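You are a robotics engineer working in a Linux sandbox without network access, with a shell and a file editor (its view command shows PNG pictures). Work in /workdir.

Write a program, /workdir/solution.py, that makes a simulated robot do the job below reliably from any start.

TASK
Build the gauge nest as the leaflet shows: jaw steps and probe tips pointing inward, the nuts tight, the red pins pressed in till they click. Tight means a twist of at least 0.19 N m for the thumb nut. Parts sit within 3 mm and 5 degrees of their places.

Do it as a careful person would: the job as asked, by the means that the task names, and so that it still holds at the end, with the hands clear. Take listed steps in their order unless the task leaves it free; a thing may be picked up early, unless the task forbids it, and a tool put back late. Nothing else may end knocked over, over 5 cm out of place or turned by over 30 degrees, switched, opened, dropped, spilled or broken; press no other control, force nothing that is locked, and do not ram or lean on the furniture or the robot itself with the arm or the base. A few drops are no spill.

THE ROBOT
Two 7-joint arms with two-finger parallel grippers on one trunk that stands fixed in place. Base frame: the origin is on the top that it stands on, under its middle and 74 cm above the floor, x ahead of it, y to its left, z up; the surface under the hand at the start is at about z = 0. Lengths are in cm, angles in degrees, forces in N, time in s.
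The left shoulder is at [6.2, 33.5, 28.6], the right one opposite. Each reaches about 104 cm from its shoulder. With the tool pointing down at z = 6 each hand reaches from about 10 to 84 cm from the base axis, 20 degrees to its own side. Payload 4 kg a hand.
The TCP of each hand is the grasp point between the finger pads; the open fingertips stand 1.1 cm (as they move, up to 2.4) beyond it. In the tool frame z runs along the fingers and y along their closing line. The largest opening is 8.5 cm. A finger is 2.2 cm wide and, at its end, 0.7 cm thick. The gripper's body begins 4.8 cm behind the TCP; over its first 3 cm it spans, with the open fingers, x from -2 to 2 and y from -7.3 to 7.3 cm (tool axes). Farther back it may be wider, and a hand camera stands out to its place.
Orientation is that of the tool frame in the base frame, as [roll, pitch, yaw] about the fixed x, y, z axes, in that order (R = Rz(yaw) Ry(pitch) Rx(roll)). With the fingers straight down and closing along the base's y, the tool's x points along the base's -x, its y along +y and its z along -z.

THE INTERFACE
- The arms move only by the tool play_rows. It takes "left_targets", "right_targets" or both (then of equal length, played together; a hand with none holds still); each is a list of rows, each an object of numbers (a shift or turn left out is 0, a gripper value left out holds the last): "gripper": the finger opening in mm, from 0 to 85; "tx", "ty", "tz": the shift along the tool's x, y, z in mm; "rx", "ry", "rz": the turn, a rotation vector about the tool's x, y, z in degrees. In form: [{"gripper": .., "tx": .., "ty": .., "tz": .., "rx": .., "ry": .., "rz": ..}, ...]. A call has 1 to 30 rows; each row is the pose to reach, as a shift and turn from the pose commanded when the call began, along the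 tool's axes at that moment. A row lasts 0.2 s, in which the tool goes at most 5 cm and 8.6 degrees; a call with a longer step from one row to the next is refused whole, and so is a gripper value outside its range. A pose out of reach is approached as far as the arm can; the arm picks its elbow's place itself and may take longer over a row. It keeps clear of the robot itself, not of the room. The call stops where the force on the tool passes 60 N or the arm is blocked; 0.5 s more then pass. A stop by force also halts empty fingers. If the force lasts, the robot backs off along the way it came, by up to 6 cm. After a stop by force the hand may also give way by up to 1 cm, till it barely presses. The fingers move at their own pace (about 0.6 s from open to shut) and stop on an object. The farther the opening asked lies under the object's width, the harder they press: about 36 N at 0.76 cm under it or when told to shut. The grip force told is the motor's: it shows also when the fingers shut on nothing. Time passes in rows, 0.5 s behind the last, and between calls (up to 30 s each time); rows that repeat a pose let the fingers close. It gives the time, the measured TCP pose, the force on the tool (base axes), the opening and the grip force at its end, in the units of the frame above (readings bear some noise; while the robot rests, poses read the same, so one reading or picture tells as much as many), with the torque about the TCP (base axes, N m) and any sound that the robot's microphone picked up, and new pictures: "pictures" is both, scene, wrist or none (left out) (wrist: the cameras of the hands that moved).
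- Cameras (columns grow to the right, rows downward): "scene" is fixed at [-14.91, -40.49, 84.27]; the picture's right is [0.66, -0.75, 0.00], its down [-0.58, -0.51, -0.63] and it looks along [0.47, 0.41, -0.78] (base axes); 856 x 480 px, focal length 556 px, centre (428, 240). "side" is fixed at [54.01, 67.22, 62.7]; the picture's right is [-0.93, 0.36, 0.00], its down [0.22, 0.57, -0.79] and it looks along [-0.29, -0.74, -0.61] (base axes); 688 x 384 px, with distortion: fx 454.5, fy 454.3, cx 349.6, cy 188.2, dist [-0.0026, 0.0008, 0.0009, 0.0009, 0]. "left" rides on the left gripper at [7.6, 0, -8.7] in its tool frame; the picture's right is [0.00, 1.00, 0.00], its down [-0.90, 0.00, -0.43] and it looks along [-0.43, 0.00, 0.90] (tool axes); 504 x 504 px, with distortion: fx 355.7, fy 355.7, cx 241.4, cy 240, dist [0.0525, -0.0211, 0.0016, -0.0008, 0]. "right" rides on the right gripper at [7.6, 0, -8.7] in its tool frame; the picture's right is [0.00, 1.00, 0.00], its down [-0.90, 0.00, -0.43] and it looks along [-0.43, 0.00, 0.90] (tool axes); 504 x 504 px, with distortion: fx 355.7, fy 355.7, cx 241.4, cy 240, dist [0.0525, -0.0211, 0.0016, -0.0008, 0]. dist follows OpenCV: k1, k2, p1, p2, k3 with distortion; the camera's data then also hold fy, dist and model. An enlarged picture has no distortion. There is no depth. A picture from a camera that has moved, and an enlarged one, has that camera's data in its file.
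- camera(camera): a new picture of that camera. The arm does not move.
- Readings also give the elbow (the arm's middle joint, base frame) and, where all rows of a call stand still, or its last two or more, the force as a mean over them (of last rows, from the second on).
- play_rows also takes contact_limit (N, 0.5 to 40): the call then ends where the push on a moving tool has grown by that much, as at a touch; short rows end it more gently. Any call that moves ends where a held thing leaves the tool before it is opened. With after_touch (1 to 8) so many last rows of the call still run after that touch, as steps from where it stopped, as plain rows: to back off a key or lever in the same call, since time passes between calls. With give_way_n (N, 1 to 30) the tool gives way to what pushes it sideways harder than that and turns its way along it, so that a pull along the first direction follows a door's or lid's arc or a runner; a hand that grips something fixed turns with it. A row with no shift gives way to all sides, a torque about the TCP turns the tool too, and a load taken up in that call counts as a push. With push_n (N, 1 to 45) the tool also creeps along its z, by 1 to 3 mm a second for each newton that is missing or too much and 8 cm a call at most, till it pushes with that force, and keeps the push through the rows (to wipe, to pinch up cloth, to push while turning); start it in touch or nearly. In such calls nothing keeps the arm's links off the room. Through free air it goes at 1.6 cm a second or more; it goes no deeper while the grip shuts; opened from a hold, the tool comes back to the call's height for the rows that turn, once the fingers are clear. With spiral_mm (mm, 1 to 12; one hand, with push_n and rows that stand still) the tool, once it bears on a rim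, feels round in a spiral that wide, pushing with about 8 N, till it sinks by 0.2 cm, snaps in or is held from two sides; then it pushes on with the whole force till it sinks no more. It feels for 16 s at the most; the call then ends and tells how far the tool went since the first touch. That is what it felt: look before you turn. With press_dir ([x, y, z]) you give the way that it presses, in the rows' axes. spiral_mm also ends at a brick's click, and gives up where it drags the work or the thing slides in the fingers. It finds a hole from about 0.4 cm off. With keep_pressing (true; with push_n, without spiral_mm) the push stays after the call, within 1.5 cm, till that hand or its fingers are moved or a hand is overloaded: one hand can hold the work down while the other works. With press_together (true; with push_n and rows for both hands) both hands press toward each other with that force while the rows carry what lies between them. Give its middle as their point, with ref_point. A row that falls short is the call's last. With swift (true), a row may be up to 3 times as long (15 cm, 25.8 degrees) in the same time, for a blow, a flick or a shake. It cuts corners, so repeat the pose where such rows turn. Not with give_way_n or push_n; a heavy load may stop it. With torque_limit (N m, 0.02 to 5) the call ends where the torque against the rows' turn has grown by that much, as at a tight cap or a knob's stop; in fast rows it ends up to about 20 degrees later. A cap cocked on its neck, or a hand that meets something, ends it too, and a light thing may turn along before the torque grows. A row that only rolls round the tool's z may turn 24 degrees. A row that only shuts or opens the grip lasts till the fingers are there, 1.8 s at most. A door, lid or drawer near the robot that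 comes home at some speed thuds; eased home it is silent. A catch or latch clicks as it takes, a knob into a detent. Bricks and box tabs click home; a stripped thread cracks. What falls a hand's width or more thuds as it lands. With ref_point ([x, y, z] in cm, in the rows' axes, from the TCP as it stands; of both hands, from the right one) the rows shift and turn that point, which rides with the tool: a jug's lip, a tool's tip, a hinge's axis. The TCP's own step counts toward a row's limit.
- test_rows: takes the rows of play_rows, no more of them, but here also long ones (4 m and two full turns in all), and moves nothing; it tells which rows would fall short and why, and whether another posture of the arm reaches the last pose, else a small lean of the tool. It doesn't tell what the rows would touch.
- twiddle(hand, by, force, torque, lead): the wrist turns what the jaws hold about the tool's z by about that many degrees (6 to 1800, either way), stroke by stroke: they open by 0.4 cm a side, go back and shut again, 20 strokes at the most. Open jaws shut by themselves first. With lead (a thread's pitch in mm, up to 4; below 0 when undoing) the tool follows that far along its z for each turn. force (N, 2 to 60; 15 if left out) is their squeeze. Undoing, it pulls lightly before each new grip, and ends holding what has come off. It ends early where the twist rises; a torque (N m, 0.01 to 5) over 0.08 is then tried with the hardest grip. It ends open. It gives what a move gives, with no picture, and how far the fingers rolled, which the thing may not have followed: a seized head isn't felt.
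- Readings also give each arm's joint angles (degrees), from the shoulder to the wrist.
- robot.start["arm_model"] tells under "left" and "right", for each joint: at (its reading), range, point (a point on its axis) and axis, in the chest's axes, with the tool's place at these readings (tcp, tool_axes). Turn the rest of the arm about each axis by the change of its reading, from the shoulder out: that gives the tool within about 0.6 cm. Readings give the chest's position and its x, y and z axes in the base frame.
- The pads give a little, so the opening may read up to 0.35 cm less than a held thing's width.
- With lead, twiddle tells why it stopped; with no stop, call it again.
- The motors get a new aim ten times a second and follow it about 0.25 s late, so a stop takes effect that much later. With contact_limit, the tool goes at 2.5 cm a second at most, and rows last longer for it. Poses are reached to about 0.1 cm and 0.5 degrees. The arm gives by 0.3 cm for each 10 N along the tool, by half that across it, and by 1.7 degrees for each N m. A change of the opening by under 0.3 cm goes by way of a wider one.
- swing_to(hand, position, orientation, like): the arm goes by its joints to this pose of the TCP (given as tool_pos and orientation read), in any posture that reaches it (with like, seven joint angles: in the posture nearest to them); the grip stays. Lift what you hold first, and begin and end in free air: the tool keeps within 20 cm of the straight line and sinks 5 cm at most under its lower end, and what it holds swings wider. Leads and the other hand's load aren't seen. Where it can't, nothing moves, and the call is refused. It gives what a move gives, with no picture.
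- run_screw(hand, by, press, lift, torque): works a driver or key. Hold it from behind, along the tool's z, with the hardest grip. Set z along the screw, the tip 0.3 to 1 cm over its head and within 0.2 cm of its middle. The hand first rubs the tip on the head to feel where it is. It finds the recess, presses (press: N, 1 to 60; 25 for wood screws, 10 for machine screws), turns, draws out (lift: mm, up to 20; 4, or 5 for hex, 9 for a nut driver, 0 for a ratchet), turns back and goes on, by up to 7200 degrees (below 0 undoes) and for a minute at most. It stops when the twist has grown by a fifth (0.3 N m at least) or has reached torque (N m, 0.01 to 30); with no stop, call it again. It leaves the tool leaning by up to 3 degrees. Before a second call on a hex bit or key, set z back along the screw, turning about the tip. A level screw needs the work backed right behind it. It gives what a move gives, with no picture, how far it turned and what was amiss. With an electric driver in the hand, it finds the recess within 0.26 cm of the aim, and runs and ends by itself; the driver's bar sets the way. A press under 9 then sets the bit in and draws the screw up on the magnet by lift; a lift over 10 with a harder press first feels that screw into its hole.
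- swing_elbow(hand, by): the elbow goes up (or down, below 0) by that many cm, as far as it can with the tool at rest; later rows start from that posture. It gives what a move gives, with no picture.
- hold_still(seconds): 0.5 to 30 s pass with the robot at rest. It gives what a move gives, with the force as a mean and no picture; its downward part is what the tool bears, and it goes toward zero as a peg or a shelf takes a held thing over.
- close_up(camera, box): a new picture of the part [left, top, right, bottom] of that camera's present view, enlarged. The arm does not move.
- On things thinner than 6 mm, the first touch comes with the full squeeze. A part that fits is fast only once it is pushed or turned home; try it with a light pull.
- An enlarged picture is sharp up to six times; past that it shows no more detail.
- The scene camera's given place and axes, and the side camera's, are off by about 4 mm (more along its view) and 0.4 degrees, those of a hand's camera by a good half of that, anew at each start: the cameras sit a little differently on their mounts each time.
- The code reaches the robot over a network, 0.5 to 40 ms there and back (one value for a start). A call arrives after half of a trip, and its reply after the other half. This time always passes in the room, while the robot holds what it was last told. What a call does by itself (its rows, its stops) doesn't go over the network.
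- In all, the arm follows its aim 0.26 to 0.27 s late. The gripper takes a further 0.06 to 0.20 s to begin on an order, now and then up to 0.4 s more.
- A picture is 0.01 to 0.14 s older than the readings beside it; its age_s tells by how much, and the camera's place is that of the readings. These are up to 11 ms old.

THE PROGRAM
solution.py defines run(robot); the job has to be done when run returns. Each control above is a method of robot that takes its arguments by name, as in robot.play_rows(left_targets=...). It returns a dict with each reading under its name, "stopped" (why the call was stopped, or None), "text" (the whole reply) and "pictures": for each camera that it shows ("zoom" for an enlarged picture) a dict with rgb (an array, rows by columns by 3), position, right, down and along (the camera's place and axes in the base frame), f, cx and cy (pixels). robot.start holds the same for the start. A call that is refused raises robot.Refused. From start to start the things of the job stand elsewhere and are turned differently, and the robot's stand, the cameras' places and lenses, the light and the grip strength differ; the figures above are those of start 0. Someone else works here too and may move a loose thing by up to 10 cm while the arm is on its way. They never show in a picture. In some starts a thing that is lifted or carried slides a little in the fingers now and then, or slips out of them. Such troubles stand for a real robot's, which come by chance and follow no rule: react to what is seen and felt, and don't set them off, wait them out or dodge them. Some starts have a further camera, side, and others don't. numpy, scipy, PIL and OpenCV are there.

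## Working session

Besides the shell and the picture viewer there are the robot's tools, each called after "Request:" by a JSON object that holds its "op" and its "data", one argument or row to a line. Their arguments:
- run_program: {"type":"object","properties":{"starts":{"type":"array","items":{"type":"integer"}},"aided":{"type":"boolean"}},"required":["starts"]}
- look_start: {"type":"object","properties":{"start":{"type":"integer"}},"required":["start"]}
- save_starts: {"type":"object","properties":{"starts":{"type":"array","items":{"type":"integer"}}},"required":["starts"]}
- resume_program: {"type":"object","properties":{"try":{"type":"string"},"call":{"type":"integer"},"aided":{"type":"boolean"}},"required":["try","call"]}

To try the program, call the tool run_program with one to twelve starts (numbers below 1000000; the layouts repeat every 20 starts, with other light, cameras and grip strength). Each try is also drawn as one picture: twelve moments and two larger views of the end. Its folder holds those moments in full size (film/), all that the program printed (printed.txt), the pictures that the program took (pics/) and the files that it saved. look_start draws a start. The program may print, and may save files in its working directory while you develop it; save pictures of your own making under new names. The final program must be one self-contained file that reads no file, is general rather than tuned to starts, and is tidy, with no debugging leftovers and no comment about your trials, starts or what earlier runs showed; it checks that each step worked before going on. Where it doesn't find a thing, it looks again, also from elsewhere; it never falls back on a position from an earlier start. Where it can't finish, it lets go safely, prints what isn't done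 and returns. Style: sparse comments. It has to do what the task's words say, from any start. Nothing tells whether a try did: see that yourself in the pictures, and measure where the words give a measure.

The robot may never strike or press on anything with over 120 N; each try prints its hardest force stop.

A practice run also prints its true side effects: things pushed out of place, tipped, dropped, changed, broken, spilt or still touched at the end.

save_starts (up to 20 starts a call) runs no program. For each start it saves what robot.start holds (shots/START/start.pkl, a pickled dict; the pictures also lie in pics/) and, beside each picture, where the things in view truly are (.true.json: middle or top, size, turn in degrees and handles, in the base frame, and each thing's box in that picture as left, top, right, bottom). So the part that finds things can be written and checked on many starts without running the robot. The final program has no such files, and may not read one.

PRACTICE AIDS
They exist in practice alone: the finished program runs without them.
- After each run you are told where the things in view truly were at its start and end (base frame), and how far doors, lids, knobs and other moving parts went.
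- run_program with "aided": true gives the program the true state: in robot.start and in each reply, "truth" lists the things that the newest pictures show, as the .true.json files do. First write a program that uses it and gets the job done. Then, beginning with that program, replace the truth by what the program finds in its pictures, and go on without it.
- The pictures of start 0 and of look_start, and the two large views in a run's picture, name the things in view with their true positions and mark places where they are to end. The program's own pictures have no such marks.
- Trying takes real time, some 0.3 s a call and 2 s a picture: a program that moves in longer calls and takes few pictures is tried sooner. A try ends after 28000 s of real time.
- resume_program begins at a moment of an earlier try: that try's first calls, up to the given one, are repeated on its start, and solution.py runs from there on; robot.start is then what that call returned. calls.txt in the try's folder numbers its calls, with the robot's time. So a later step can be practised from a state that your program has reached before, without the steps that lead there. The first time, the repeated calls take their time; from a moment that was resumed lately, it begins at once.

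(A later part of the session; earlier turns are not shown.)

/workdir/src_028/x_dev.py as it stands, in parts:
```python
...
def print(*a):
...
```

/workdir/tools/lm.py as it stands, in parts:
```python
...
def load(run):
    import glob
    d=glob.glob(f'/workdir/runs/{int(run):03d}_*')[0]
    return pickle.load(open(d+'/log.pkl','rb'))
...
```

```bash
cd /workdir && python - <<'E'
import glob,json,cv2,numpy as np
fs=sorted(glob.glob('runs/028_start509/pics/*_zoom.png'))
cl=[l.split() for l in open('runs/028_start509/calls.txt') if 'close_up' in l]
print(len(fs),len(cl))
m={int(c[0]):f for c,f in zip(cl,fs)}
ims=[]
for k in (206,207,210,217,224,230,232,234):
    im=cv2.resize(cv2.imread(m[k]),(480,480)); cv2.putText(im,str(k),(5,25),0,0.9,(0,255,255),2); ims.append(im)
    j=json.load(open(m[k][:-3]+'json')); print(k,m[k],{a:j[a] for a in j if a in('position','along')})
cv2.imwrite('v/a509.png',np.vstack([np.hstack(ims[:4]),np.hstack(ims[4:])]))
E
cat src/d_arm.py
```

```text
119 119
206 runs/028_start509/pics/238_zoom.png {'position': [38.93, -40.94, 24.16], 'along': [-0.3733, -0.2132, -0.9029]}
207 runs/028_start509/pics/239_zoom.png {'position': [38.93, -40.94, 24.15], 'along': [-0.3733, -0.2131, -0.9029]}
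210 runs/028_start509/pics/242_zoom.png {'position': [38.81, -40.96, 14.4], 'along': [-0.3722, -0.2156, -0.9027]}
217 runs/028_start509/pics/250_zoom.png {'position': [19.53, -1.94, 17.66], 'along': [0.4319, -0.0021, -0.902]}
224 runs/028_start509/pics/257_zoom.png {'position': [19.48, -1.91, 17.88], 'along': [0.4429, -0.0013, -0.8966]}
230 runs/028_start509/pics/264_zoom.png {'position': [22.15, 1.5, 25.27], 'along': [0.1951, -0.1282, -0.9723]}
232 runs/028_start509/pics/266_zoom.png {'position': [27.28, -17.82, 25.3], 'along': [0.0865, -0.2155, -0.9727]}
234 runs/028_start509/pics/268_zoom.png {'position': [34.47, -39.49, 25.28], 'along': [-0.0954, -0.2129, -0.9724]}


# ---------------------------------------------------------------- arms

UPPER_ARM, FOREARM, WRIST = 42.1, 31.4, 30.95
DOWN = np.diag([-1.0, 1.0, -1.0])
LENS, SIGHT = np.array([7.6, 0, -8.7]), unit([-0.43, 0, 0.9])


class Trouble(Exception):
    """A step went wrong; looking again and retrying may mend it."""


class Defeat(Exception):
    """The job cannot be finished."""


class Link:
    """The robot with its latest readings."""

    def __init__(self, robot):
        self.robot, self.reply, self.clicked = robot, robot.start, False

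    def call(self, control, **arguments):
        try:
            reply = getattr(self.robot, control)(**arguments)
        except self.robot.Refused as refusal:
            raise Trouble(f'{control} was refused: {refusal}')
        if 'left_tool_pos' in reply:
            self.reply = reply
        self.clicked |= 'snap' in reply['text'] or 'click' in reply['text']
        return reply


class Arm:
    def __init__(self, link, name):
        self.link, self.name, self.side = link, name, 1 if name == 'left' else -1
        self.shoulder = np.array([6, 33 * self.side, 28.6])
        self.column, self.keep_out = (
            Thing('robot', np.eye(4), rod(Shape(), self.shoulder * [1, 1, 0], self.shoulder + 5 * Z, radius))
            for radius in (4.9, 5.8))
        self.aim, self.lens, self.mount, self.mat, self.nest = self.tool, None, np.eye(4), None, None
        self.held, self.hold, self.width = None, None, 0.0
        self.home = self.facing((32, 53, 34), -60, 10) if self.side > 0 else self.facing((34, -38, 46), 0, 10)

    def reading(self, key):
        return np.array(self.link.reply[f'{self.name}_{key}'], float)

    @property
    def tool(self):
        return pose(self.reading('tool_pos'), Rotation.from_euler('xyz', self.reading('orientation'), True).as_matrix())

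    @property
    def joints(self):
        return self.reading('joint angles')

    @property
    def opening(self):
        return float(np.clip(self.reading('gripper_width'), 0, 8.5))

    @property
    def parked(self):
        return np.allclose(self.aim, self.home)

    def facing(self, p, roll, tilt):
        """A downward tool pose at p. At roll 0 the camera is on the far side; tilt turns it to look straight down."""
        return pose(p, rot(Z, heading(p - self.shoulder) + 180 + roll) @ DOWN @ rot(Y, tilt))

    def solve(self, T):
        """Joint angles with the elbow up for a tool pose, or None."""
        w = T[:3, 3] - WRIST * T[:3, 2] - self.shoulder
        d, azimuth = norm(w), heading(w)
        if not 26.8 < d < 72 or abs(azimuth) > 135:
            return None
        elbow = 180 - included_angle(UPPER_ARM, FOREARM, d)
        lift = angle_between(w, Z) - included_angle(UPPER_ARM, d, FOREARM)
        M = (rot(Z, azimuth) @ rot(Y, lift + elbow)).T @ T[:3, :3] @ rot(Z, 180)
        a, b, c = heading(M[:, 2]), angle_between(M[:, 2], Z), heading([-M[2, 0], M[2, 1]])
        if abs(a) > 90:
            a, b, c = wrap(a + 180), -b, wrap(c + 180)
        if abs(b) > 110 or abs(c) > 160 or lift < -20:
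            return None
        return np.array([-self.side * azimuth, lift, 0, elbow, self.side * a, b, self.side * c])

    def forward(self, q):
        """Elbow, wrist and tool pose for joint angles."""
        R = rot(Z, -self.side * q[0]) @ rot(Y, q[1])
        elbow = self.shoulder + UPPER_ARM * R[:, 2]
        R = R @ rot(Z, self.side * q[2]) @ rot(Y, q[3])
        wrist = elbow + FOREARM * R[:, 2]
        R = R @ rot(Z, self.side * q[4]) @ rot(Y, q[5]) @ rot(Z, self.side * q[6] + 180)
        return elbow, wrist, pose(wrist + WRIST * R[:, 2], R)

    def limbs(self, q, radii, end):
        """Upper arm, forearm and wrist as rods, up to a place on the tool's axis."""
        elbow, wrist, tool = self.forward(q)
        joints, links = [self.shoulder, elbow, wrist, apply(tool, end * Z)], Shape()
        for a, b, radius in zip(joints, joints[1:], radii):
            rod(links, a, b, radius)
        return Thing('robot', np.eye(4), links)

    def body(self):
        hand = Thing('robot', self.tool, hand_shape(round(self.opening, 1)))
        return [self.limbs(self.joints, (6, 5.5, 4.5), -16), hand, self.column]

    def envelope(self, q, opening):
        """Points of the hand and arm, each with the room that it needs around it."""
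        elbow, wrist, tool = self.forward(q)
        hand = hand_shape(round(opening, 1)).points
        joints = [(self.shoulder + elbow) / 2, elbow, wrist, apply(tool, [0, 0, -19])]
        spine = np.vstack([np.linspace(a, b, 7) for a, b in zip(joints, joints[1:])])
        slack = np.clip(0.1 * (fingertip(opening) - hand[:, 2] - 1.5), 0, 0.8)
        return np.vstack([apply(tool, hand), spine]), np.r_[slack, np.full(len(spine), 5.5)]

    def moved(self, reply, target):
        """Books a finished move, and notices a lost load."""
        self.aim = self.tool if reply['stopped'] or target is None else target
        if self.held and (self.opening < self.width - 0.6 or 'left the' in (reply['stopped'] or '')):
            raise Trouble(f'the {self.held.kind} slipped out')
        return reply

    def play(self, rows, target, **options):
        return self.moved(self.link.call('play_rows', **{f'{self.name}_targets': rows}, **options), target)

    def rows(self, poses):
        steps = [inv(self.aim) @ T for T in poses]
        values = [np.r_[10 * D[:3, 3], rotvec(D[:3, :3])].round(4).tolist() for D in steps]
        return [dict(zip(('tx', 'ty', 'tz', 'rx', 'ry', 'rz'), row)) for row in values]

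    def line(self, T, step=3.0, **options):
        """A straight move. True if it got there."""
        D = inv(self.aim) @ T
        shift, spin = D[:3, 3], np.radians(rotvec(D[:3, :3]))
        n = int(np.clip(math.ceil(max(norm(shift) / step, norm(spin) / 0.12)), 1, 30))
        poses = [self.aim @ nudge(np.r_[shift, spin] * (k + 1) / n) for k in range(n)]
        reply = self.play(self.rows(poses), T, **options)
        if norm(self.tool[:3, 3] - T[:3, 3]) > 0.6:
            self.aim = self.tool
            return False
        return not reply['stopped']

    def rise(self, height, step=3.0):
        return self.line(shifted(self.aim, height * Z), step)

    def swing(self, T, like=None):
        """Goes by the joints to a pose, and back the same way if it does not get through."""
        def reached(goal, q):
            orientation = Rotation.from_matrix(goal[:3, :3]).as_euler('xyz', True)
            reply = self.link.call('swing_to', hand=self.name, position=goal[:3, 3].tolist(),
                                   orientation=orientation.tolist(), like=q.tolist())
            there = norm(self.tool[:3, 3] - goal[:3, 3]) < 1
            return not self.moved(reply, goal if there else None)['stopped'] and there

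        before = self.aim, self.joints
        if not reached(T, self.solve(T) if like is None else like):
            reached(*before)
            raise Trouble(f'the {self.name} arm did not get through')

    def unwind(self):
        """Raises an upper arm that is bent back over its joint, so that the elbow stays in when the shoulder turns."""
        shoulder, lift = self.joints[:2]
        if lift < -15:
            twist = wrap(shoulder + self.side * heading(self.aim[:3, 3] - self.shoulder))
            q = np.array([shoulder, 0, np.clip(twist, -170, 170), 90, 0, 90, 0])
            self.swing(self.forward(q)[2], q)

    def fingers(self, opening):
        self.play([{'gripper': float(np.clip(10 * opening, 0, 85))}], self.aim)

    def push(self, force, count=8, shift=np.zeros(3), **options):
        """Presses straight down, standing still or wiping along the shift."""
        rows = self.rows([shifted(self.aim, shift * (k + 1) / count) for k in range(count)])
        return self.play(rows, None, push_n=force, press_dir=(-self.aim[2, :3]).tolist(), **options)
```

View /workdir/v/a509.png

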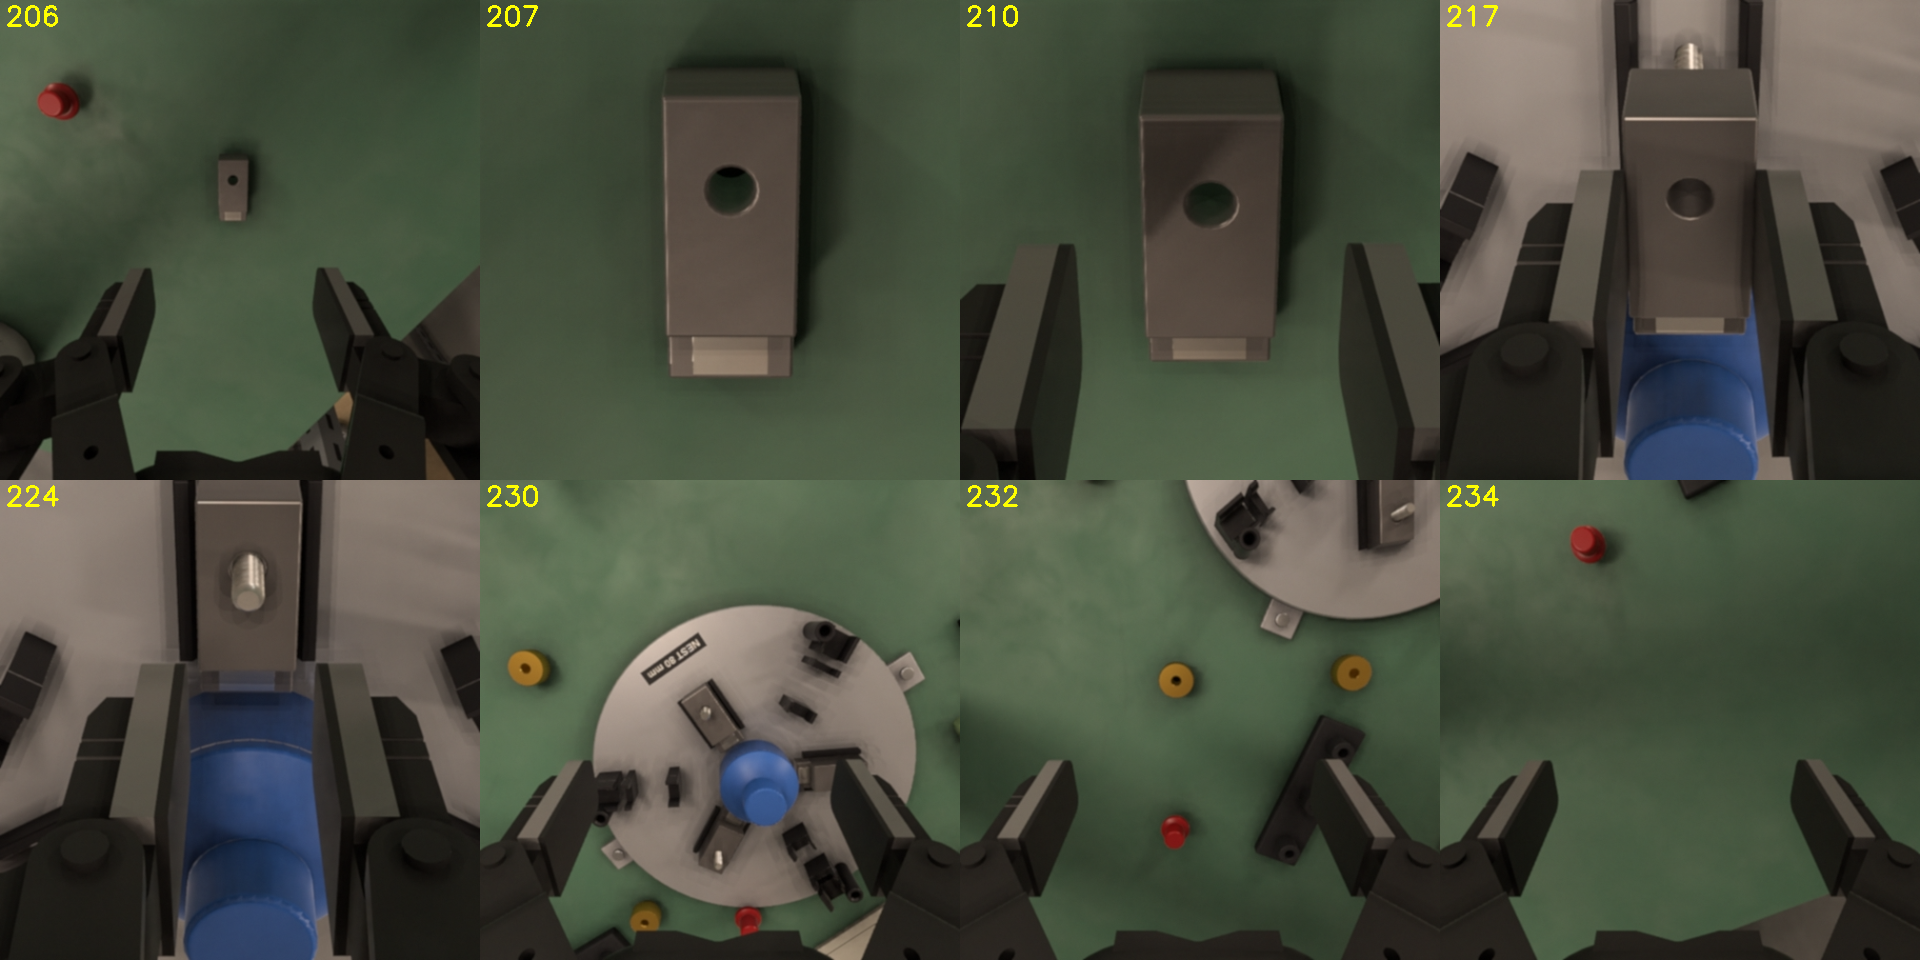

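```bash
cd /workdir && cat > solution.py <<'E'
def run(robot):
    print(robot.start['text'][:1800])
    robot.close_up(camera='right', box=[100,150,400,450])
E
```

```text
(no output)
```

Request:
{"op": "resume_program", "data": {
  "try": "028_start509",
  "call": 220
}}

```text
start 509: the program ran to its end; ended at 437 s after 1 calls; force stops 1, the hardest at 60 N; side effects: none; picture: runs/029_start509/film.png
truly, at the start (base frame, cm): centring cone middle [48.6, -37.4, 2.6], turned -118.0 degrees; stepped jaw middle [24.0, -13.6, 0.9], turned 95.0 degrees; gauge probe middle [27.4, 24.0, 0.8], turned 60.0 degrees; stepped jaw middle [14.0, 1.6, 0.9], turned 26.0 degrees; gauge probe middle [30.1, 11.6, 0.8], turned 43.0 degrees; stepped jaw middle [2.5, -24.3, 0.9], turned 26.0 degrees; gauge probe middle [42.6, 13.0, 0.8], turned -176.0 degrees; thumb nut middle [17.3, -10.7, 0.9], turned 158.0 degrees; locking pin middle [31.8, -32.7, 1.5], turned -127.0 degrees; thumb nut middle [27.7, -21.7, 0.9], turned -30.0 degrees; locking pin middle [43.6, -9.5, 1.5], turned 15.0 degrees; thumb nut middle [38.9, -16.7, 0.9], turned 12.0 degrees; locking pin middle [37.6, 0.1, 2.7], turned 71.0 degrees; pin stand middle [40.5, -26.5, 1.3], turned -90.0 degrees; probe rest middle [38.0, 21.5, 1.3], turned -90.0 degrees; leaflet middle [60.3, -5.2, 13.3], turned -84.0 degrees
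truly, at the end (base frame, cm): centring cone middle [33.0, -1.9, 3.8], turned -15.0 degrees; stepped jaw middle [27.6, -2.0, 2.1], turned 180.0 degrees; gauge probe middle [27.4, 24.0, 0.8], turned 60.0 degrees; stepped jaw middle [35.7, -6.7, 2.1], turned -60.0 degrees; gauge probe middle [41.8, 46.8, 0.8], turned 60.0 degrees; stepped jaw middle [35.7, 2.7, 2.1], turned 60.0 degrees; gauge probe middle [42.6, 13.0, 0.8], turned -176.0 degrees; thumb nut middle [17.3, -10.7, 0.9], turned 158.0 degrees; locking pin middle [31.8, -32.7, 1.5], turned -127.0 degrees; thumb nut middle [27.7, -21.7, 0.9], turned -30.0 degrees; locking pin middle [43.6, -9.5, 1.5], turned 15.0 degrees; thumb nut middle [38.9, -16.7, 0.9], turned 12.0 degrees; locking pin middle [38.0, 35.0, 1.5], turned 124.0 degrees; probe rest middle [38.0, 21.5, 1.3], turned -90.0 degrees; pin stand middle [40.5, -26.5, 1.3], turned -90.0 degrees; leaflet middle [60.3, -5.2, 13.3], turned -84.0 degrees
t: 437.0
left_tool_pos: [32.02, 53.04, 34.0]
left_orientation: [179.9, -9.9, -22.3]
left_wrist_force: [-0.6, 0.1, 0.0]
left_moment: [0.01, -0.03, 0.01]
left_gripper_width: 1.82
left_grasp_force: 0.0
left_joint angles: [-44.2, -0.4, 2.3, 101.7, -9.5, 75.4, 71.0]
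left_elbow: [5.64, 33.26, 70.87]
right_tool_pos: [27.23, -1.93, 7.76]
right_orientation: [-179.9, 0.8, -179.9]
right_wrist_force: [0.0, 0.4, -0.7]
right_moment: [-0.01, -0.02, 0.02]
right_gripper_width: 1.99
right_grasp_force: 0.1
right_joint angles: [56.0, 29.3, 0.0, 118.3, 1.4, 32.0, 122.8]
right_elbow: [18.02, -16.17, 65.07]
right joints allow a turn about the tool's z of: [360.0, -120.0]
chest position: [-0.01, -0.01, 28.6]
chest axes: [[1.0, 0.0, 0.0], [0.0, 1.0, 0.0], [0.0, 0.0, 1.0]]
stops so far: 1, the hardest at 60 N
```

Request:
{"op": "resume_program", "data": {
  "try": "028_start509",
  "call": 221
}}

```text
start 509: the program ran to its end; ended at 441 s after 1 calls; force stops 0; side effects: gn jaw1 is still touched; picture: runs/030_start509/film.png
truly, at the start (base frame, cm): centring cone middle [48.6, -37.4, 2.6], turned -118.0 degrees; stepped jaw middle [24.0, -13.6, 0.9], turned 95.0 degrees; gauge probe middle [27.4, 24.0, 0.8], turned 60.0 degrees; stepped jaw middle [14.0, 1.6, 0.9], turned 26.0 degrees; gauge probe middle [30.1, 11.6, 0.8], turned 43.0 degrees; stepped jaw middle [2.5, -24.3, 0.9], turned 26.0 degrees; gauge probe middle [42.6, 13.0, 0.8], turned -176.0 degrees; thumb nut middle [17.3, -10.7, 0.9], turned 158.0 degrees; locking pin middle [31.8, -32.7, 1.5], turned -127.0 degrees; thumb nut middle [27.7, -21.7, 0.9], turned -30.0 degrees; locking pin middle [43.6, -9.5, 1.5], turned 15.0 degrees; thumb nut middle [38.9, -16.7, 0.9], turned 12.0 degrees; locking pin middle [37.6, 0.1, 2.7], turned 71.0 degrees; pin stand middle [40.5, -26.5, 1.3], turned -90.0 degrees; probe rest middle [38.0, 21.5, 1.3], turned -90.0 degrees; leaflet middle [60.3, -5.2, 13.3], turned -84.0 degrees
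truly, at the end (base frame, cm): centring cone middle [33.0, -1.9, 3.8], turned -15.0 degrees; stepped jaw middle [27.6, -2.0, 2.1], turned 180.0 degrees; gauge probe middle [27.4, 24.0, 0.8], turned 60.0 degrees; stepped jaw middle [35.7, -6.7, 2.1], turned -60.0 degrees; gauge probe middle [41.8, 46.8, 0.8], turned 60.0 degrees; stepped jaw middle [35.7, 2.7, 2.1], turned 60.0 degrees; gauge probe middle [42.6, 13.0, 0.8], turned -176.0 degrees; thumb nut middle [17.3, -10.7, 0.9], turned 158.0 degrees; locking pin middle [31.8, -32.7, 1.5], turned -127.0 degrees; thumb nut middle [27.7, -21.7, 0.9], turned -30.0 degrees; locking pin middle [43.6, -9.5, 1.5], turned 15.0 degrees; thumb nut middle [38.9, -16.7, 0.9], turned 12.0 degrees; locking pin middle [38.0, 35.0, 1.5], turned 124.0 degrees; probe rest middle [38.0, 21.5, 1.3], turned -90.0 degrees; pin stand middle [40.5, -26.5, 1.3], turned -90.0 degrees; leaflet middle [60.3, -5.2, 13.3], turned -84.0 degrees
t: 441.0
left_tool_pos: [32.02, 53.04, 34.0]
left_orientation: [179.9, -9.9, -22.3]
left_wrist_force: [-0.6, 0.1, 0.0]
left_moment: [0.01, -0.03, 0.01]
left_gripper_width: 1.82
left_grasp_force: 0.0
left_joint angles: [-44.2, -0.4, 2.3, 101.7, -9.5, 75.4, 71.0]
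left_elbow: [5.64, 33.26, 70.87]
right_tool_pos: [27.25, -1.88, 5.38]
right_orientation: [-179.8, 0.8, -179.9]
right_wrist_force: [-0.1, 0.1, -0.2]
right_moment: [-0.02, -0.01, 0.02]
right_gripper_width: 1.99
right_grasp_force: 0.4
right_joint angles: [55.9, 32.6, -0.3, 119.2, 1.9, 27.9, 122.3]
right_elbow: [19.22, -14.47, 63.77]
right joints allow a turn about the tool's z of: [360.0, -120.0]
chest position: [-0.01, -0.01, 28.6]
chest axes: [[1.0, 0.0, 0.0], [0.0, 1.0, 0.0], [0.0, 0.0, 1.0]]
stops so far: 1, the hardest at 60 N
stopped in row 17 (right hand): the force on the tool changed by as much as was asked; the commanded pose now lies on the row's line, as far along as the tool got
```

Request:
{"op": "resume_program", "data": {
  "try": "028_start509",
  "call": 222
}}

```text
start 509: the program ran to its end; ended at 443 s after 1 calls; force stops 0; side effects: none; picture: runs/031_start509/film.png
truly, at the start (base frame, cm): centring cone middle [48.6, -37.4, 2.6], turned -118.0 degrees; stepped jaw middle [24.0, -13.6, 0.9], turned 95.0 degrees; gauge probe middle [27.4, 24.0, 0.8], turned 60.0 degrees; stepped jaw middle [14.0, 1.6, 0.9], turned 26.0 degrees; gauge probe middle [30.1, 11.6, 0.8], turned 43.0 degrees; stepped jaw middle [2.5, -24.3, 0.9], turned 26.0 degrees; gauge probe middle [42.6, 13.0, 0.8], turned -176.0 degrees; thumb nut middle [17.3, -10.7, 0.9], turned 158.0 degrees; locking pin middle [31.8, -32.7, 1.5], turned -127.0 degrees; thumb nut middle [27.7, -21.7, 0.9], turned -30.0 degrees; locking pin middle [43.6, -9.5, 1.5], turned 15.0 degrees; thumb nut middle [38.9, -16.7, 0.9], turned 12.0 degrees; locking pin middle [37.6, 0.1, 2.7], turned 71.0 degrees; pin stand middle [40.5, -26.5, 1.3], turned -90.0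 degrees; probe rest middle [38.0, 21.5, 1.3], turned -90.0 degrees; leaflet middle [60.3, -5.2, 13.3], turned -84.0 degrees
truly, at the end (base frame, cm): centring cone middle [33.0, -1.9, 3.8], turned -15.0 degrees; stepped jaw middle [27.6, -2.0, 2.1], turned 180.0 degrees; gauge probe middle [27.4, 24.0, 0.8], turned 60.0 degrees; stepped jaw middle [35.7, -6.7, 2.1], turned -60.0 degrees; gauge probe middle [41.8, 46.8, 0.8], turned 60.0 degrees; stepped jaw middle [35.7, 2.7, 2.1], turned 60.0 degrees; gauge probe middle [42.6, 13.0, 0.8], turned -176.0 degrees; thumb nut middle [17.3, -10.7, 0.9], turned 158.0 degrees; locking pin middle [31.8, -32.7, 1.5], turned -127.0 degrees; thumb nut middle [27.7, -21.7, 0.9], turned -30.0 degrees; locking pin middle [43.6, -9.5, 1.5], turned 15.0 degrees; thumb nut middle [38.9, -16.7, 0.9], turned 12.0 degrees; locking pin middle [38.0, 35.0, 1.5], turned 124.0 degrees; probe rest middle [38.0, 21.5, 1.3], turned -90.0 degrees; pin stand middle [40.5, -26.5, 1.3], turned -90.0 degrees; leaflet middle [60.3, -5.2, 13.3], turned -84.0 degrees
t: 443.0
left_tool_pos: [32.02, 53.04, 34.0]
left_orientation: [179.9, -9.9, -22.3]
left_wrist_force: [-0.6, 0.1, 0.0]
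left_moment: [0.01, -0.03, 0.01]
left_gripper_width: 1.82
left_grasp_force: 0.0
left_joint angles: [-44.2, -0.4, 2.3, 101.7, -9.5, 75.4, 71.0]
left_elbow: [5.64, 33.26, 70.87]
right_tool_pos: [27.32, -1.92, 9.06]
right_orientation: [-179.9, 0.8, -179.9]
right_wrist_force: [0.0, 0.3, -0.7]
right_moment: [0.0, -0.02, 0.02]
right_gripper_width: 1.99
right_grasp_force: 0.1
right_joint angles: [55.1, 27.7, -1.1, 117.5, 2.2, 34.4, 122.2]
right_elbow: [17.62, -17.27, 65.57]
right joints allow a turn about the tool's z of: [360.0, -120.0]
chest position: [-0.01, -0.01, 28.6]
chest axes: [[1.0, 0.0, 0.0], [0.0, 1.0, 0.0], [0.0, 0.0, 1.0]]
stops so far: 1, the hardest at 60 N
```

```bash
cd /workdir && cp tools/final_028.py solution.py
```

```text
(no output)
```

```bash
cd /workdir && cat > solution.py <<'E'
def run(robot):
    print('\n'.join(l for l in robot.start['text'].split('\n') if not l.startswith(('left','chest'))))
E
```

```text
(no output)
```

Request:
{"op": "resume_program", "data": {
  "try": "028_start509",
  "call": 213
}}

```text
start 509: the program ran to its end; ended at 423 s after 0 calls; force stops 1, the hardest at 60 N; side effects: gn jaw1 is still touched; picture: runs/032_start509/film.png
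truly, at the start (base frame, cm): centring cone middle [48.6, -37.4, 2.6], turned -118.0 degrees; stepped jaw middle [24.0, -13.6, 0.9], turned 95.0 degrees; gauge probe middle [27.4, 24.0, 0.8], turned 60.0 degrees; stepped jaw middle [14.0, 1.6, 0.9], turned 26.0 degrees; gauge probe middle [30.1, 11.6, 0.8], turned 43.0 degrees; stepped jaw middle [2.5, -24.3, 0.9], turned 26.0 degrees; gauge probe middle [42.6, 13.0, 0.8], turned -176.0 degrees; thumb nut middle [17.3, -10.7, 0.9], turned 158.0 degrees; locking pin middle [31.8, -32.7, 1.5], turned -127.0 degrees; thumb nut middle [27.7, -21.7, 0.9], turned -30.0 degrees; locking pin middle [43.6, -9.5, 1.5], turned 15.0 degrees; thumb nut middle [38.9, -16.7, 0.9], turned 12.0 degrees; locking pin middle [37.6, 0.1, 2.7], turned 71.0 degrees; pin stand middle [40.5, -26.5, 1.3], turned -90.0 degrees; probe rest middle [38.0, 21.5, 1.3], turned -90.0 degrees; leaflet middle [60.3, -5.2, 13.3], turned -84.0 degrees
truly, at the end (base frame, cm): centring cone middle [33.0, -1.9, 3.8], turned -15.0 degrees; stepped jaw middle [32.0, -45.0, 2.1], turned 30.0 degrees; gauge probe middle [27.4, 24.0, 0.8], turned 60.0 degrees; stepped jaw middle [35.7, -6.7, 2.1], turned -60.0 degrees; gauge probe middle [41.8, 46.8, 0.8], turned 60.0 degrees; stepped jaw middle [35.7, 2.7, 2.1], turned 60.0 degrees; gauge probe middle [42.6, 13.0, 0.8], turned -176.0 degrees; thumb nut middle [17.3, -10.7, 0.9], turned 158.0 degrees; locking pin middle [31.8, -32.7, 1.5], turned -127.0 degrees; thumb nut middle [27.7, -21.7, 0.9], turned -30.0 degrees; locking pin middle [43.6, -9.5, 1.5], turned 15.0 degrees; thumb nut middle [38.9, -16.7, 0.9], turned 12.0 degrees; locking pin middle [38.0, 35.0, 1.5], turned 124.0 degrees; pin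 stand middle [40.5, -26.5, 1.3], turned -90.0 degrees
t: 422.7
right_tool_pos: [32.35, -44.8, 5.03]
right_orientation: [-179.9, 0.0, 30.2]
right_wrist_force: [0.1, 0.3, -1.8]
right_moment: [0.0, -0.01, 0.02]
right_gripper_width: 2.03
right_grasp_force: 1.7
right_joint angles: [-24.9, 27.4, -0.6, 134.9, 0.7, 17.7, 53.8]
right_elbow: [23.32, -41.57, 65.67]
right joints allow a turn about the tool's z of: [310.0, -200.0]
stops so far: 1, the hardest at 60 N
```

Request:
{"op": "resume_program", "data": {
  "try": "028_start509",
  "call": 218
}}

```text
start 509: the program ran to its end; ended at 434 s after 0 calls; force stops 0; side effects: gn jaw1 is still touched; picture: runs/033_start509/film.png
truly, at the start (base frame, cm): centring cone middle [48.6, -37.4, 2.6], turned -118.0 degrees; stepped jaw middle [24.0, -13.6, 0.9], turned 95.0 degrees; gauge probe middle [27.4, 24.0, 0.8], turned 60.0 degrees; stepped jaw middle [14.0, 1.6, 0.9], turned 26.0 degrees; gauge probe middle [30.1, 11.6, 0.8], turned 43.0 degrees; stepped jaw middle [2.5, -24.3, 0.9], turned 26.0 degrees; gauge probe middle [42.6, 13.0, 0.8], turned -176.0 degrees; thumb nut middle [17.3, -10.7, 0.9], turned 158.0 degrees; locking pin middle [31.8, -32.7, 1.5], turned -127.0 degrees; thumb nut middle [27.7, -21.7, 0.9], turned -30.0 degrees; locking pin middle [43.6, -9.5, 1.5], turned 15.0 degrees; thumb nut middle [38.9, -16.7, 0.9], turned 12.0 degrees; locking pin middle [37.6, 0.1, 2.7], turned 71.0 degrees; pin stand middle [40.5, -26.5, 1.3], turned -90.0 degrees; probe rest middle [38.0, 21.5, 1.3], turned -90.0 degrees; leaflet middle [60.3, -5.2, 13.3], turned -84.0 degrees
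truly, at the end (base frame, cm): centring cone middle [33.0, -1.9, 3.8], turned -15.0 degrees; stepped jaw middle [27.7, -2.0, 5.4], turned -180.0 degrees; gauge probe middle [27.4, 24.0, 0.8], turned 60.0 degrees; stepped jaw middle [35.7, -6.7, 2.1], turned -60.0 degrees; gauge probe middle [41.8, 46.8, 0.8], turned 60.0 degrees; stepped jaw middle [35.7, 2.7, 2.1], turned 60.0 degrees; gauge probe middle [42.6, 13.0, 0.8], turned -176.0 degrees; thumb nut middle [17.3, -10.7, 0.9], turned 158.0 degrees; locking pin middle [31.8, -32.7, 1.5], turned -127.0 degrees; thumb nut middle [27.7, -21.7, 0.9], turned -30.0 degrees; locking pin middle [43.6, -9.5, 1.5], turned 15.0 degrees; thumb nut middle [38.9, -16.7, 0.9], turned 12.0 degrees; locking pin middle [38.0, 35.0, 1.5], turned 124.0 degrees; probe rest middle [38.0, 21.5, 1.3], turned -90.0 degrees; pin stand middle [40.5, -26.5, 1.3], turned -90.0 degrees; leaflet middle [60.3, -5.2, 13.3], turned -84.0 degrees
t: 433.7
right_tool_pos: [27.28, -2.04, 8.33]
right_orientation: [-179.9, 0.8, -179.9]
right_wrist_force: [-0.1, 0.3, -2.0]
right_moment: [0.0, -0.02, 0.02]
right_gripper_width: 2.03
right_grasp_force: 1.7
right_joint angles: [55.9, 28.5, 0.0, 118.1, 1.3, 33.0, 123.1]
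right_elbow: [17.72, -16.57, 65.27]
right joints allow a turn about the tool's z of: [360.0, -120.0]
stops so far: 1, the hardest at 60 N
```

```bash
cd /workdir && cp tools/final_028.py solution.py
```

```text
(no output)
```

```bash
cd /workdir && cat > solution.py <<'E'
def run(robot):
    print('\n'.join(l for l in robot.start['text'].split('\n') if not l.startswith(('left','chest'))))
E
```

```text
(no output)
```

Request:
{"op": "resume_program", "data": {
  "try": "028_start509",
  "call": 211
}}

```text
start 509: the program ran to its end; ended at 420 s after 0 calls; force stops 0; side effects: none; picture: runs/034_start509/film.png
truly, at the start (base frame, cm): centring cone middle [48.6, -37.4, 2.6], turned -118.0 degrees; stepped jaw middle [24.0, -13.6, 0.9], turned 95.0 degrees; gauge probe middle [27.4, 24.0, 0.8], turned 60.0 degrees; stepped jaw middle [14.0, 1.6, 0.9], turned 26.0 degrees; gauge probe middle [30.1, 11.6, 0.8], turned 43.0 degrees; stepped jaw middle [2.5, -24.3, 0.9], turned 26.0 degrees; gauge probe middle [42.6, 13.0, 0.8], turned -176.0 degrees; thumb nut middle [17.3, -10.7, 0.9], turned 158.0 degrees; locking pin middle [31.8, -32.7, 1.5], turned -127.0 degrees; thumb nut middle [27.7, -21.7, 0.9], turned -30.0 degrees; locking pin middle [43.6, -9.5, 1.5], turned 15.0 degrees; thumb nut middle [38.9, -16.7, 0.9], turned 12.0 degrees; locking pin middle [37.6, 0.1, 2.7], turned 71.0 degrees; pin stand middle [40.5, -26.5, 1.3], turned -90.0 degrees; probe rest middle [38.0, 21.5, 1.3], turned -90.0 degrees; leaflet middle [60.3, -5.2, 13.3], turned -84.0 degrees
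truly, at the end (base frame, cm): centring cone middle [33.0, -1.9, 3.8], turned -15.0 degrees; stepped jaw middle [32.0, -45.0, 0.9], turned 30.0 degrees; gauge probe middle [27.4, 24.0, 0.8], turned 60.0 degrees; stepped jaw middle [35.7, -6.7, 2.1], turned -60.0 degrees; gauge probe middle [41.8, 46.8, 0.8], turned 60.0 degrees; stepped jaw middle [35.7, 2.7, 2.1], turned 60.0 degrees; gauge probe middle [42.6, 13.0, 0.8], turned -176.0 degrees; thumb nut middle [17.3, -10.7, 0.9], turned 158.0 degrees; locking pin middle [31.8, -32.7, 1.5], turned -127.0 degrees; thumb nut middle [27.7, -21.7, 0.9], turned -30.0 degrees; locking pin middle [43.6, -9.5, 1.5], turned 15.0 degrees; thumb nut middle [38.9, -16.7, 0.9], turned 12.0 degrees; locking pin middle [38.0, 35.0, 1.5], turned 124.0 degrees; pin stand middle [40.5, -26.5, 1.3], turned -90.0 degrees
t: 420.4
right_tool_pos: [32.4, -44.82, 3.47]
right_orientation: [180.0, 0.0, 30.1]
right_wrist_force: [0.0, 0.4, -0.7]
right_moment: [-0.01, -0.02, 0.02]
right_gripper_width: 3.47
right_grasp_force: 0.1
right_joint angles: [-24.6, 30.3, -0.3, 135.5, 0.7, 14.1, 53.8]
right_elbow: [25.12, -42.27, 64.67]
right joints allow a turn about the tool's z of: [310.0, -200.0]
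```

Request:
{"op": "resume_program", "data": {
  "try": "028_start509",
  "call": 212
}}

```text
start 509: the program ran to its end; ended at 421 s after 0 calls; force stops 1, the hardest at 60 N; side effects: gn jaw1 is still touched; picture: runs/035_start509/film.png
truly, at the start (base frame, cm): centring cone middle [48.6, -37.4, 2.6], turned -118.0 degrees; stepped jaw middle [24.0, -13.6, 0.9], turned 95.0 degrees; gauge probe middle [27.4, 24.0, 0.8], turned 60.0 degrees; stepped jaw middle [14.0, 1.6, 0.9], turned 26.0 degrees; gauge probe middle [30.1, 11.6, 0.8], turned 43.0 degrees; stepped jaw middle [2.5, -24.3, 0.9], turned 26.0 degrees; gauge probe middle [42.6, 13.0, 0.8], turned -176.0 degrees; thumb nut middle [17.3, -10.7, 0.9], turned 158.0 degrees; locking pin middle [31.8, -32.7, 1.5], turned -127.0 degrees; thumb nut middle [27.7, -21.7, 0.9], turned -30.0 degrees; locking pin middle [43.6, -9.5, 1.5], turned 15.0 degrees; thumb nut middle [38.9, -16.7, 0.9], turned 12.0 degrees; locking pin middle [37.6, 0.1, 2.7], turned 71.0 degrees; pin stand middle [40.5, -26.5, 1.3], turned -90.0 degrees; probe rest middle [38.0, 21.5, 1.3], turned -90.0 degrees; leaflet middle [60.3, -5.2, 13.3], turned -84.0 degrees
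truly, at the end (base frame, cm): centring cone middle [33.0, -1.9, 3.8], turned -15.0 degrees; stepped jaw middle [32.0, -45.0, 0.9], turned 30.0 degrees; gauge probe middle [27.4, 24.0, 0.8], turned 60.0 degrees; stepped jaw middle [35.7, -6.7, 2.1], turned -60.0 degrees; gauge probe middle [41.8, 46.8, 0.8], turned 60.0 degrees; stepped jaw middle [35.7, 2.7, 2.1], turned 60.0 degrees; gauge probe middle [42.6, 13.0, 0.8], turned -176.0 degrees; thumb nut middle [17.3, -10.7, 0.9], turned 158.0 degrees; locking pin middle [31.8, -32.7, 1.5], turned -127.0 degrees; thumb nut middle [27.7, -21.7, 0.9], turned -30.0 degrees; locking pin middle [43.6, -9.5, 1.5], turned 15.0 degrees; thumb nut middle [38.9, -16.7, 0.9], turned 12.0 degrees; locking pin middle [38.0, 35.0, 1.5], turned 124.0 degrees; pin stand middle [40.5, -26.5, 1.3], turned -90.0 degrees
t: 421.3
right_tool_pos: [32.38, -44.83, 3.51]
right_orientation: [-180.0, 0.0, 30.1]
right_wrist_force: [-0.1, -0.6, 0.5]
right_mean force: [0.38, 0.26, 2.48]
right_moment: [0.01, -0.03, -0.03]
right_gripper_width: 2.01
right_grasp_force: 0.1
right_joint angles: [-24.7, 30.3, -0.4, 135.5, 0.7, 14.3, 53.9]
right_elbow: [25.03, -42.24, 64.86]
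right joints allow a turn about the tool's z of: [310.0, -200.0]
stops so far: 1, the hardest at 60 N
stopped in row 1 (right hand): the force on the tool passed its limit at 60 N (the readings are from after the stop); the commanded pose is now the measured one
```

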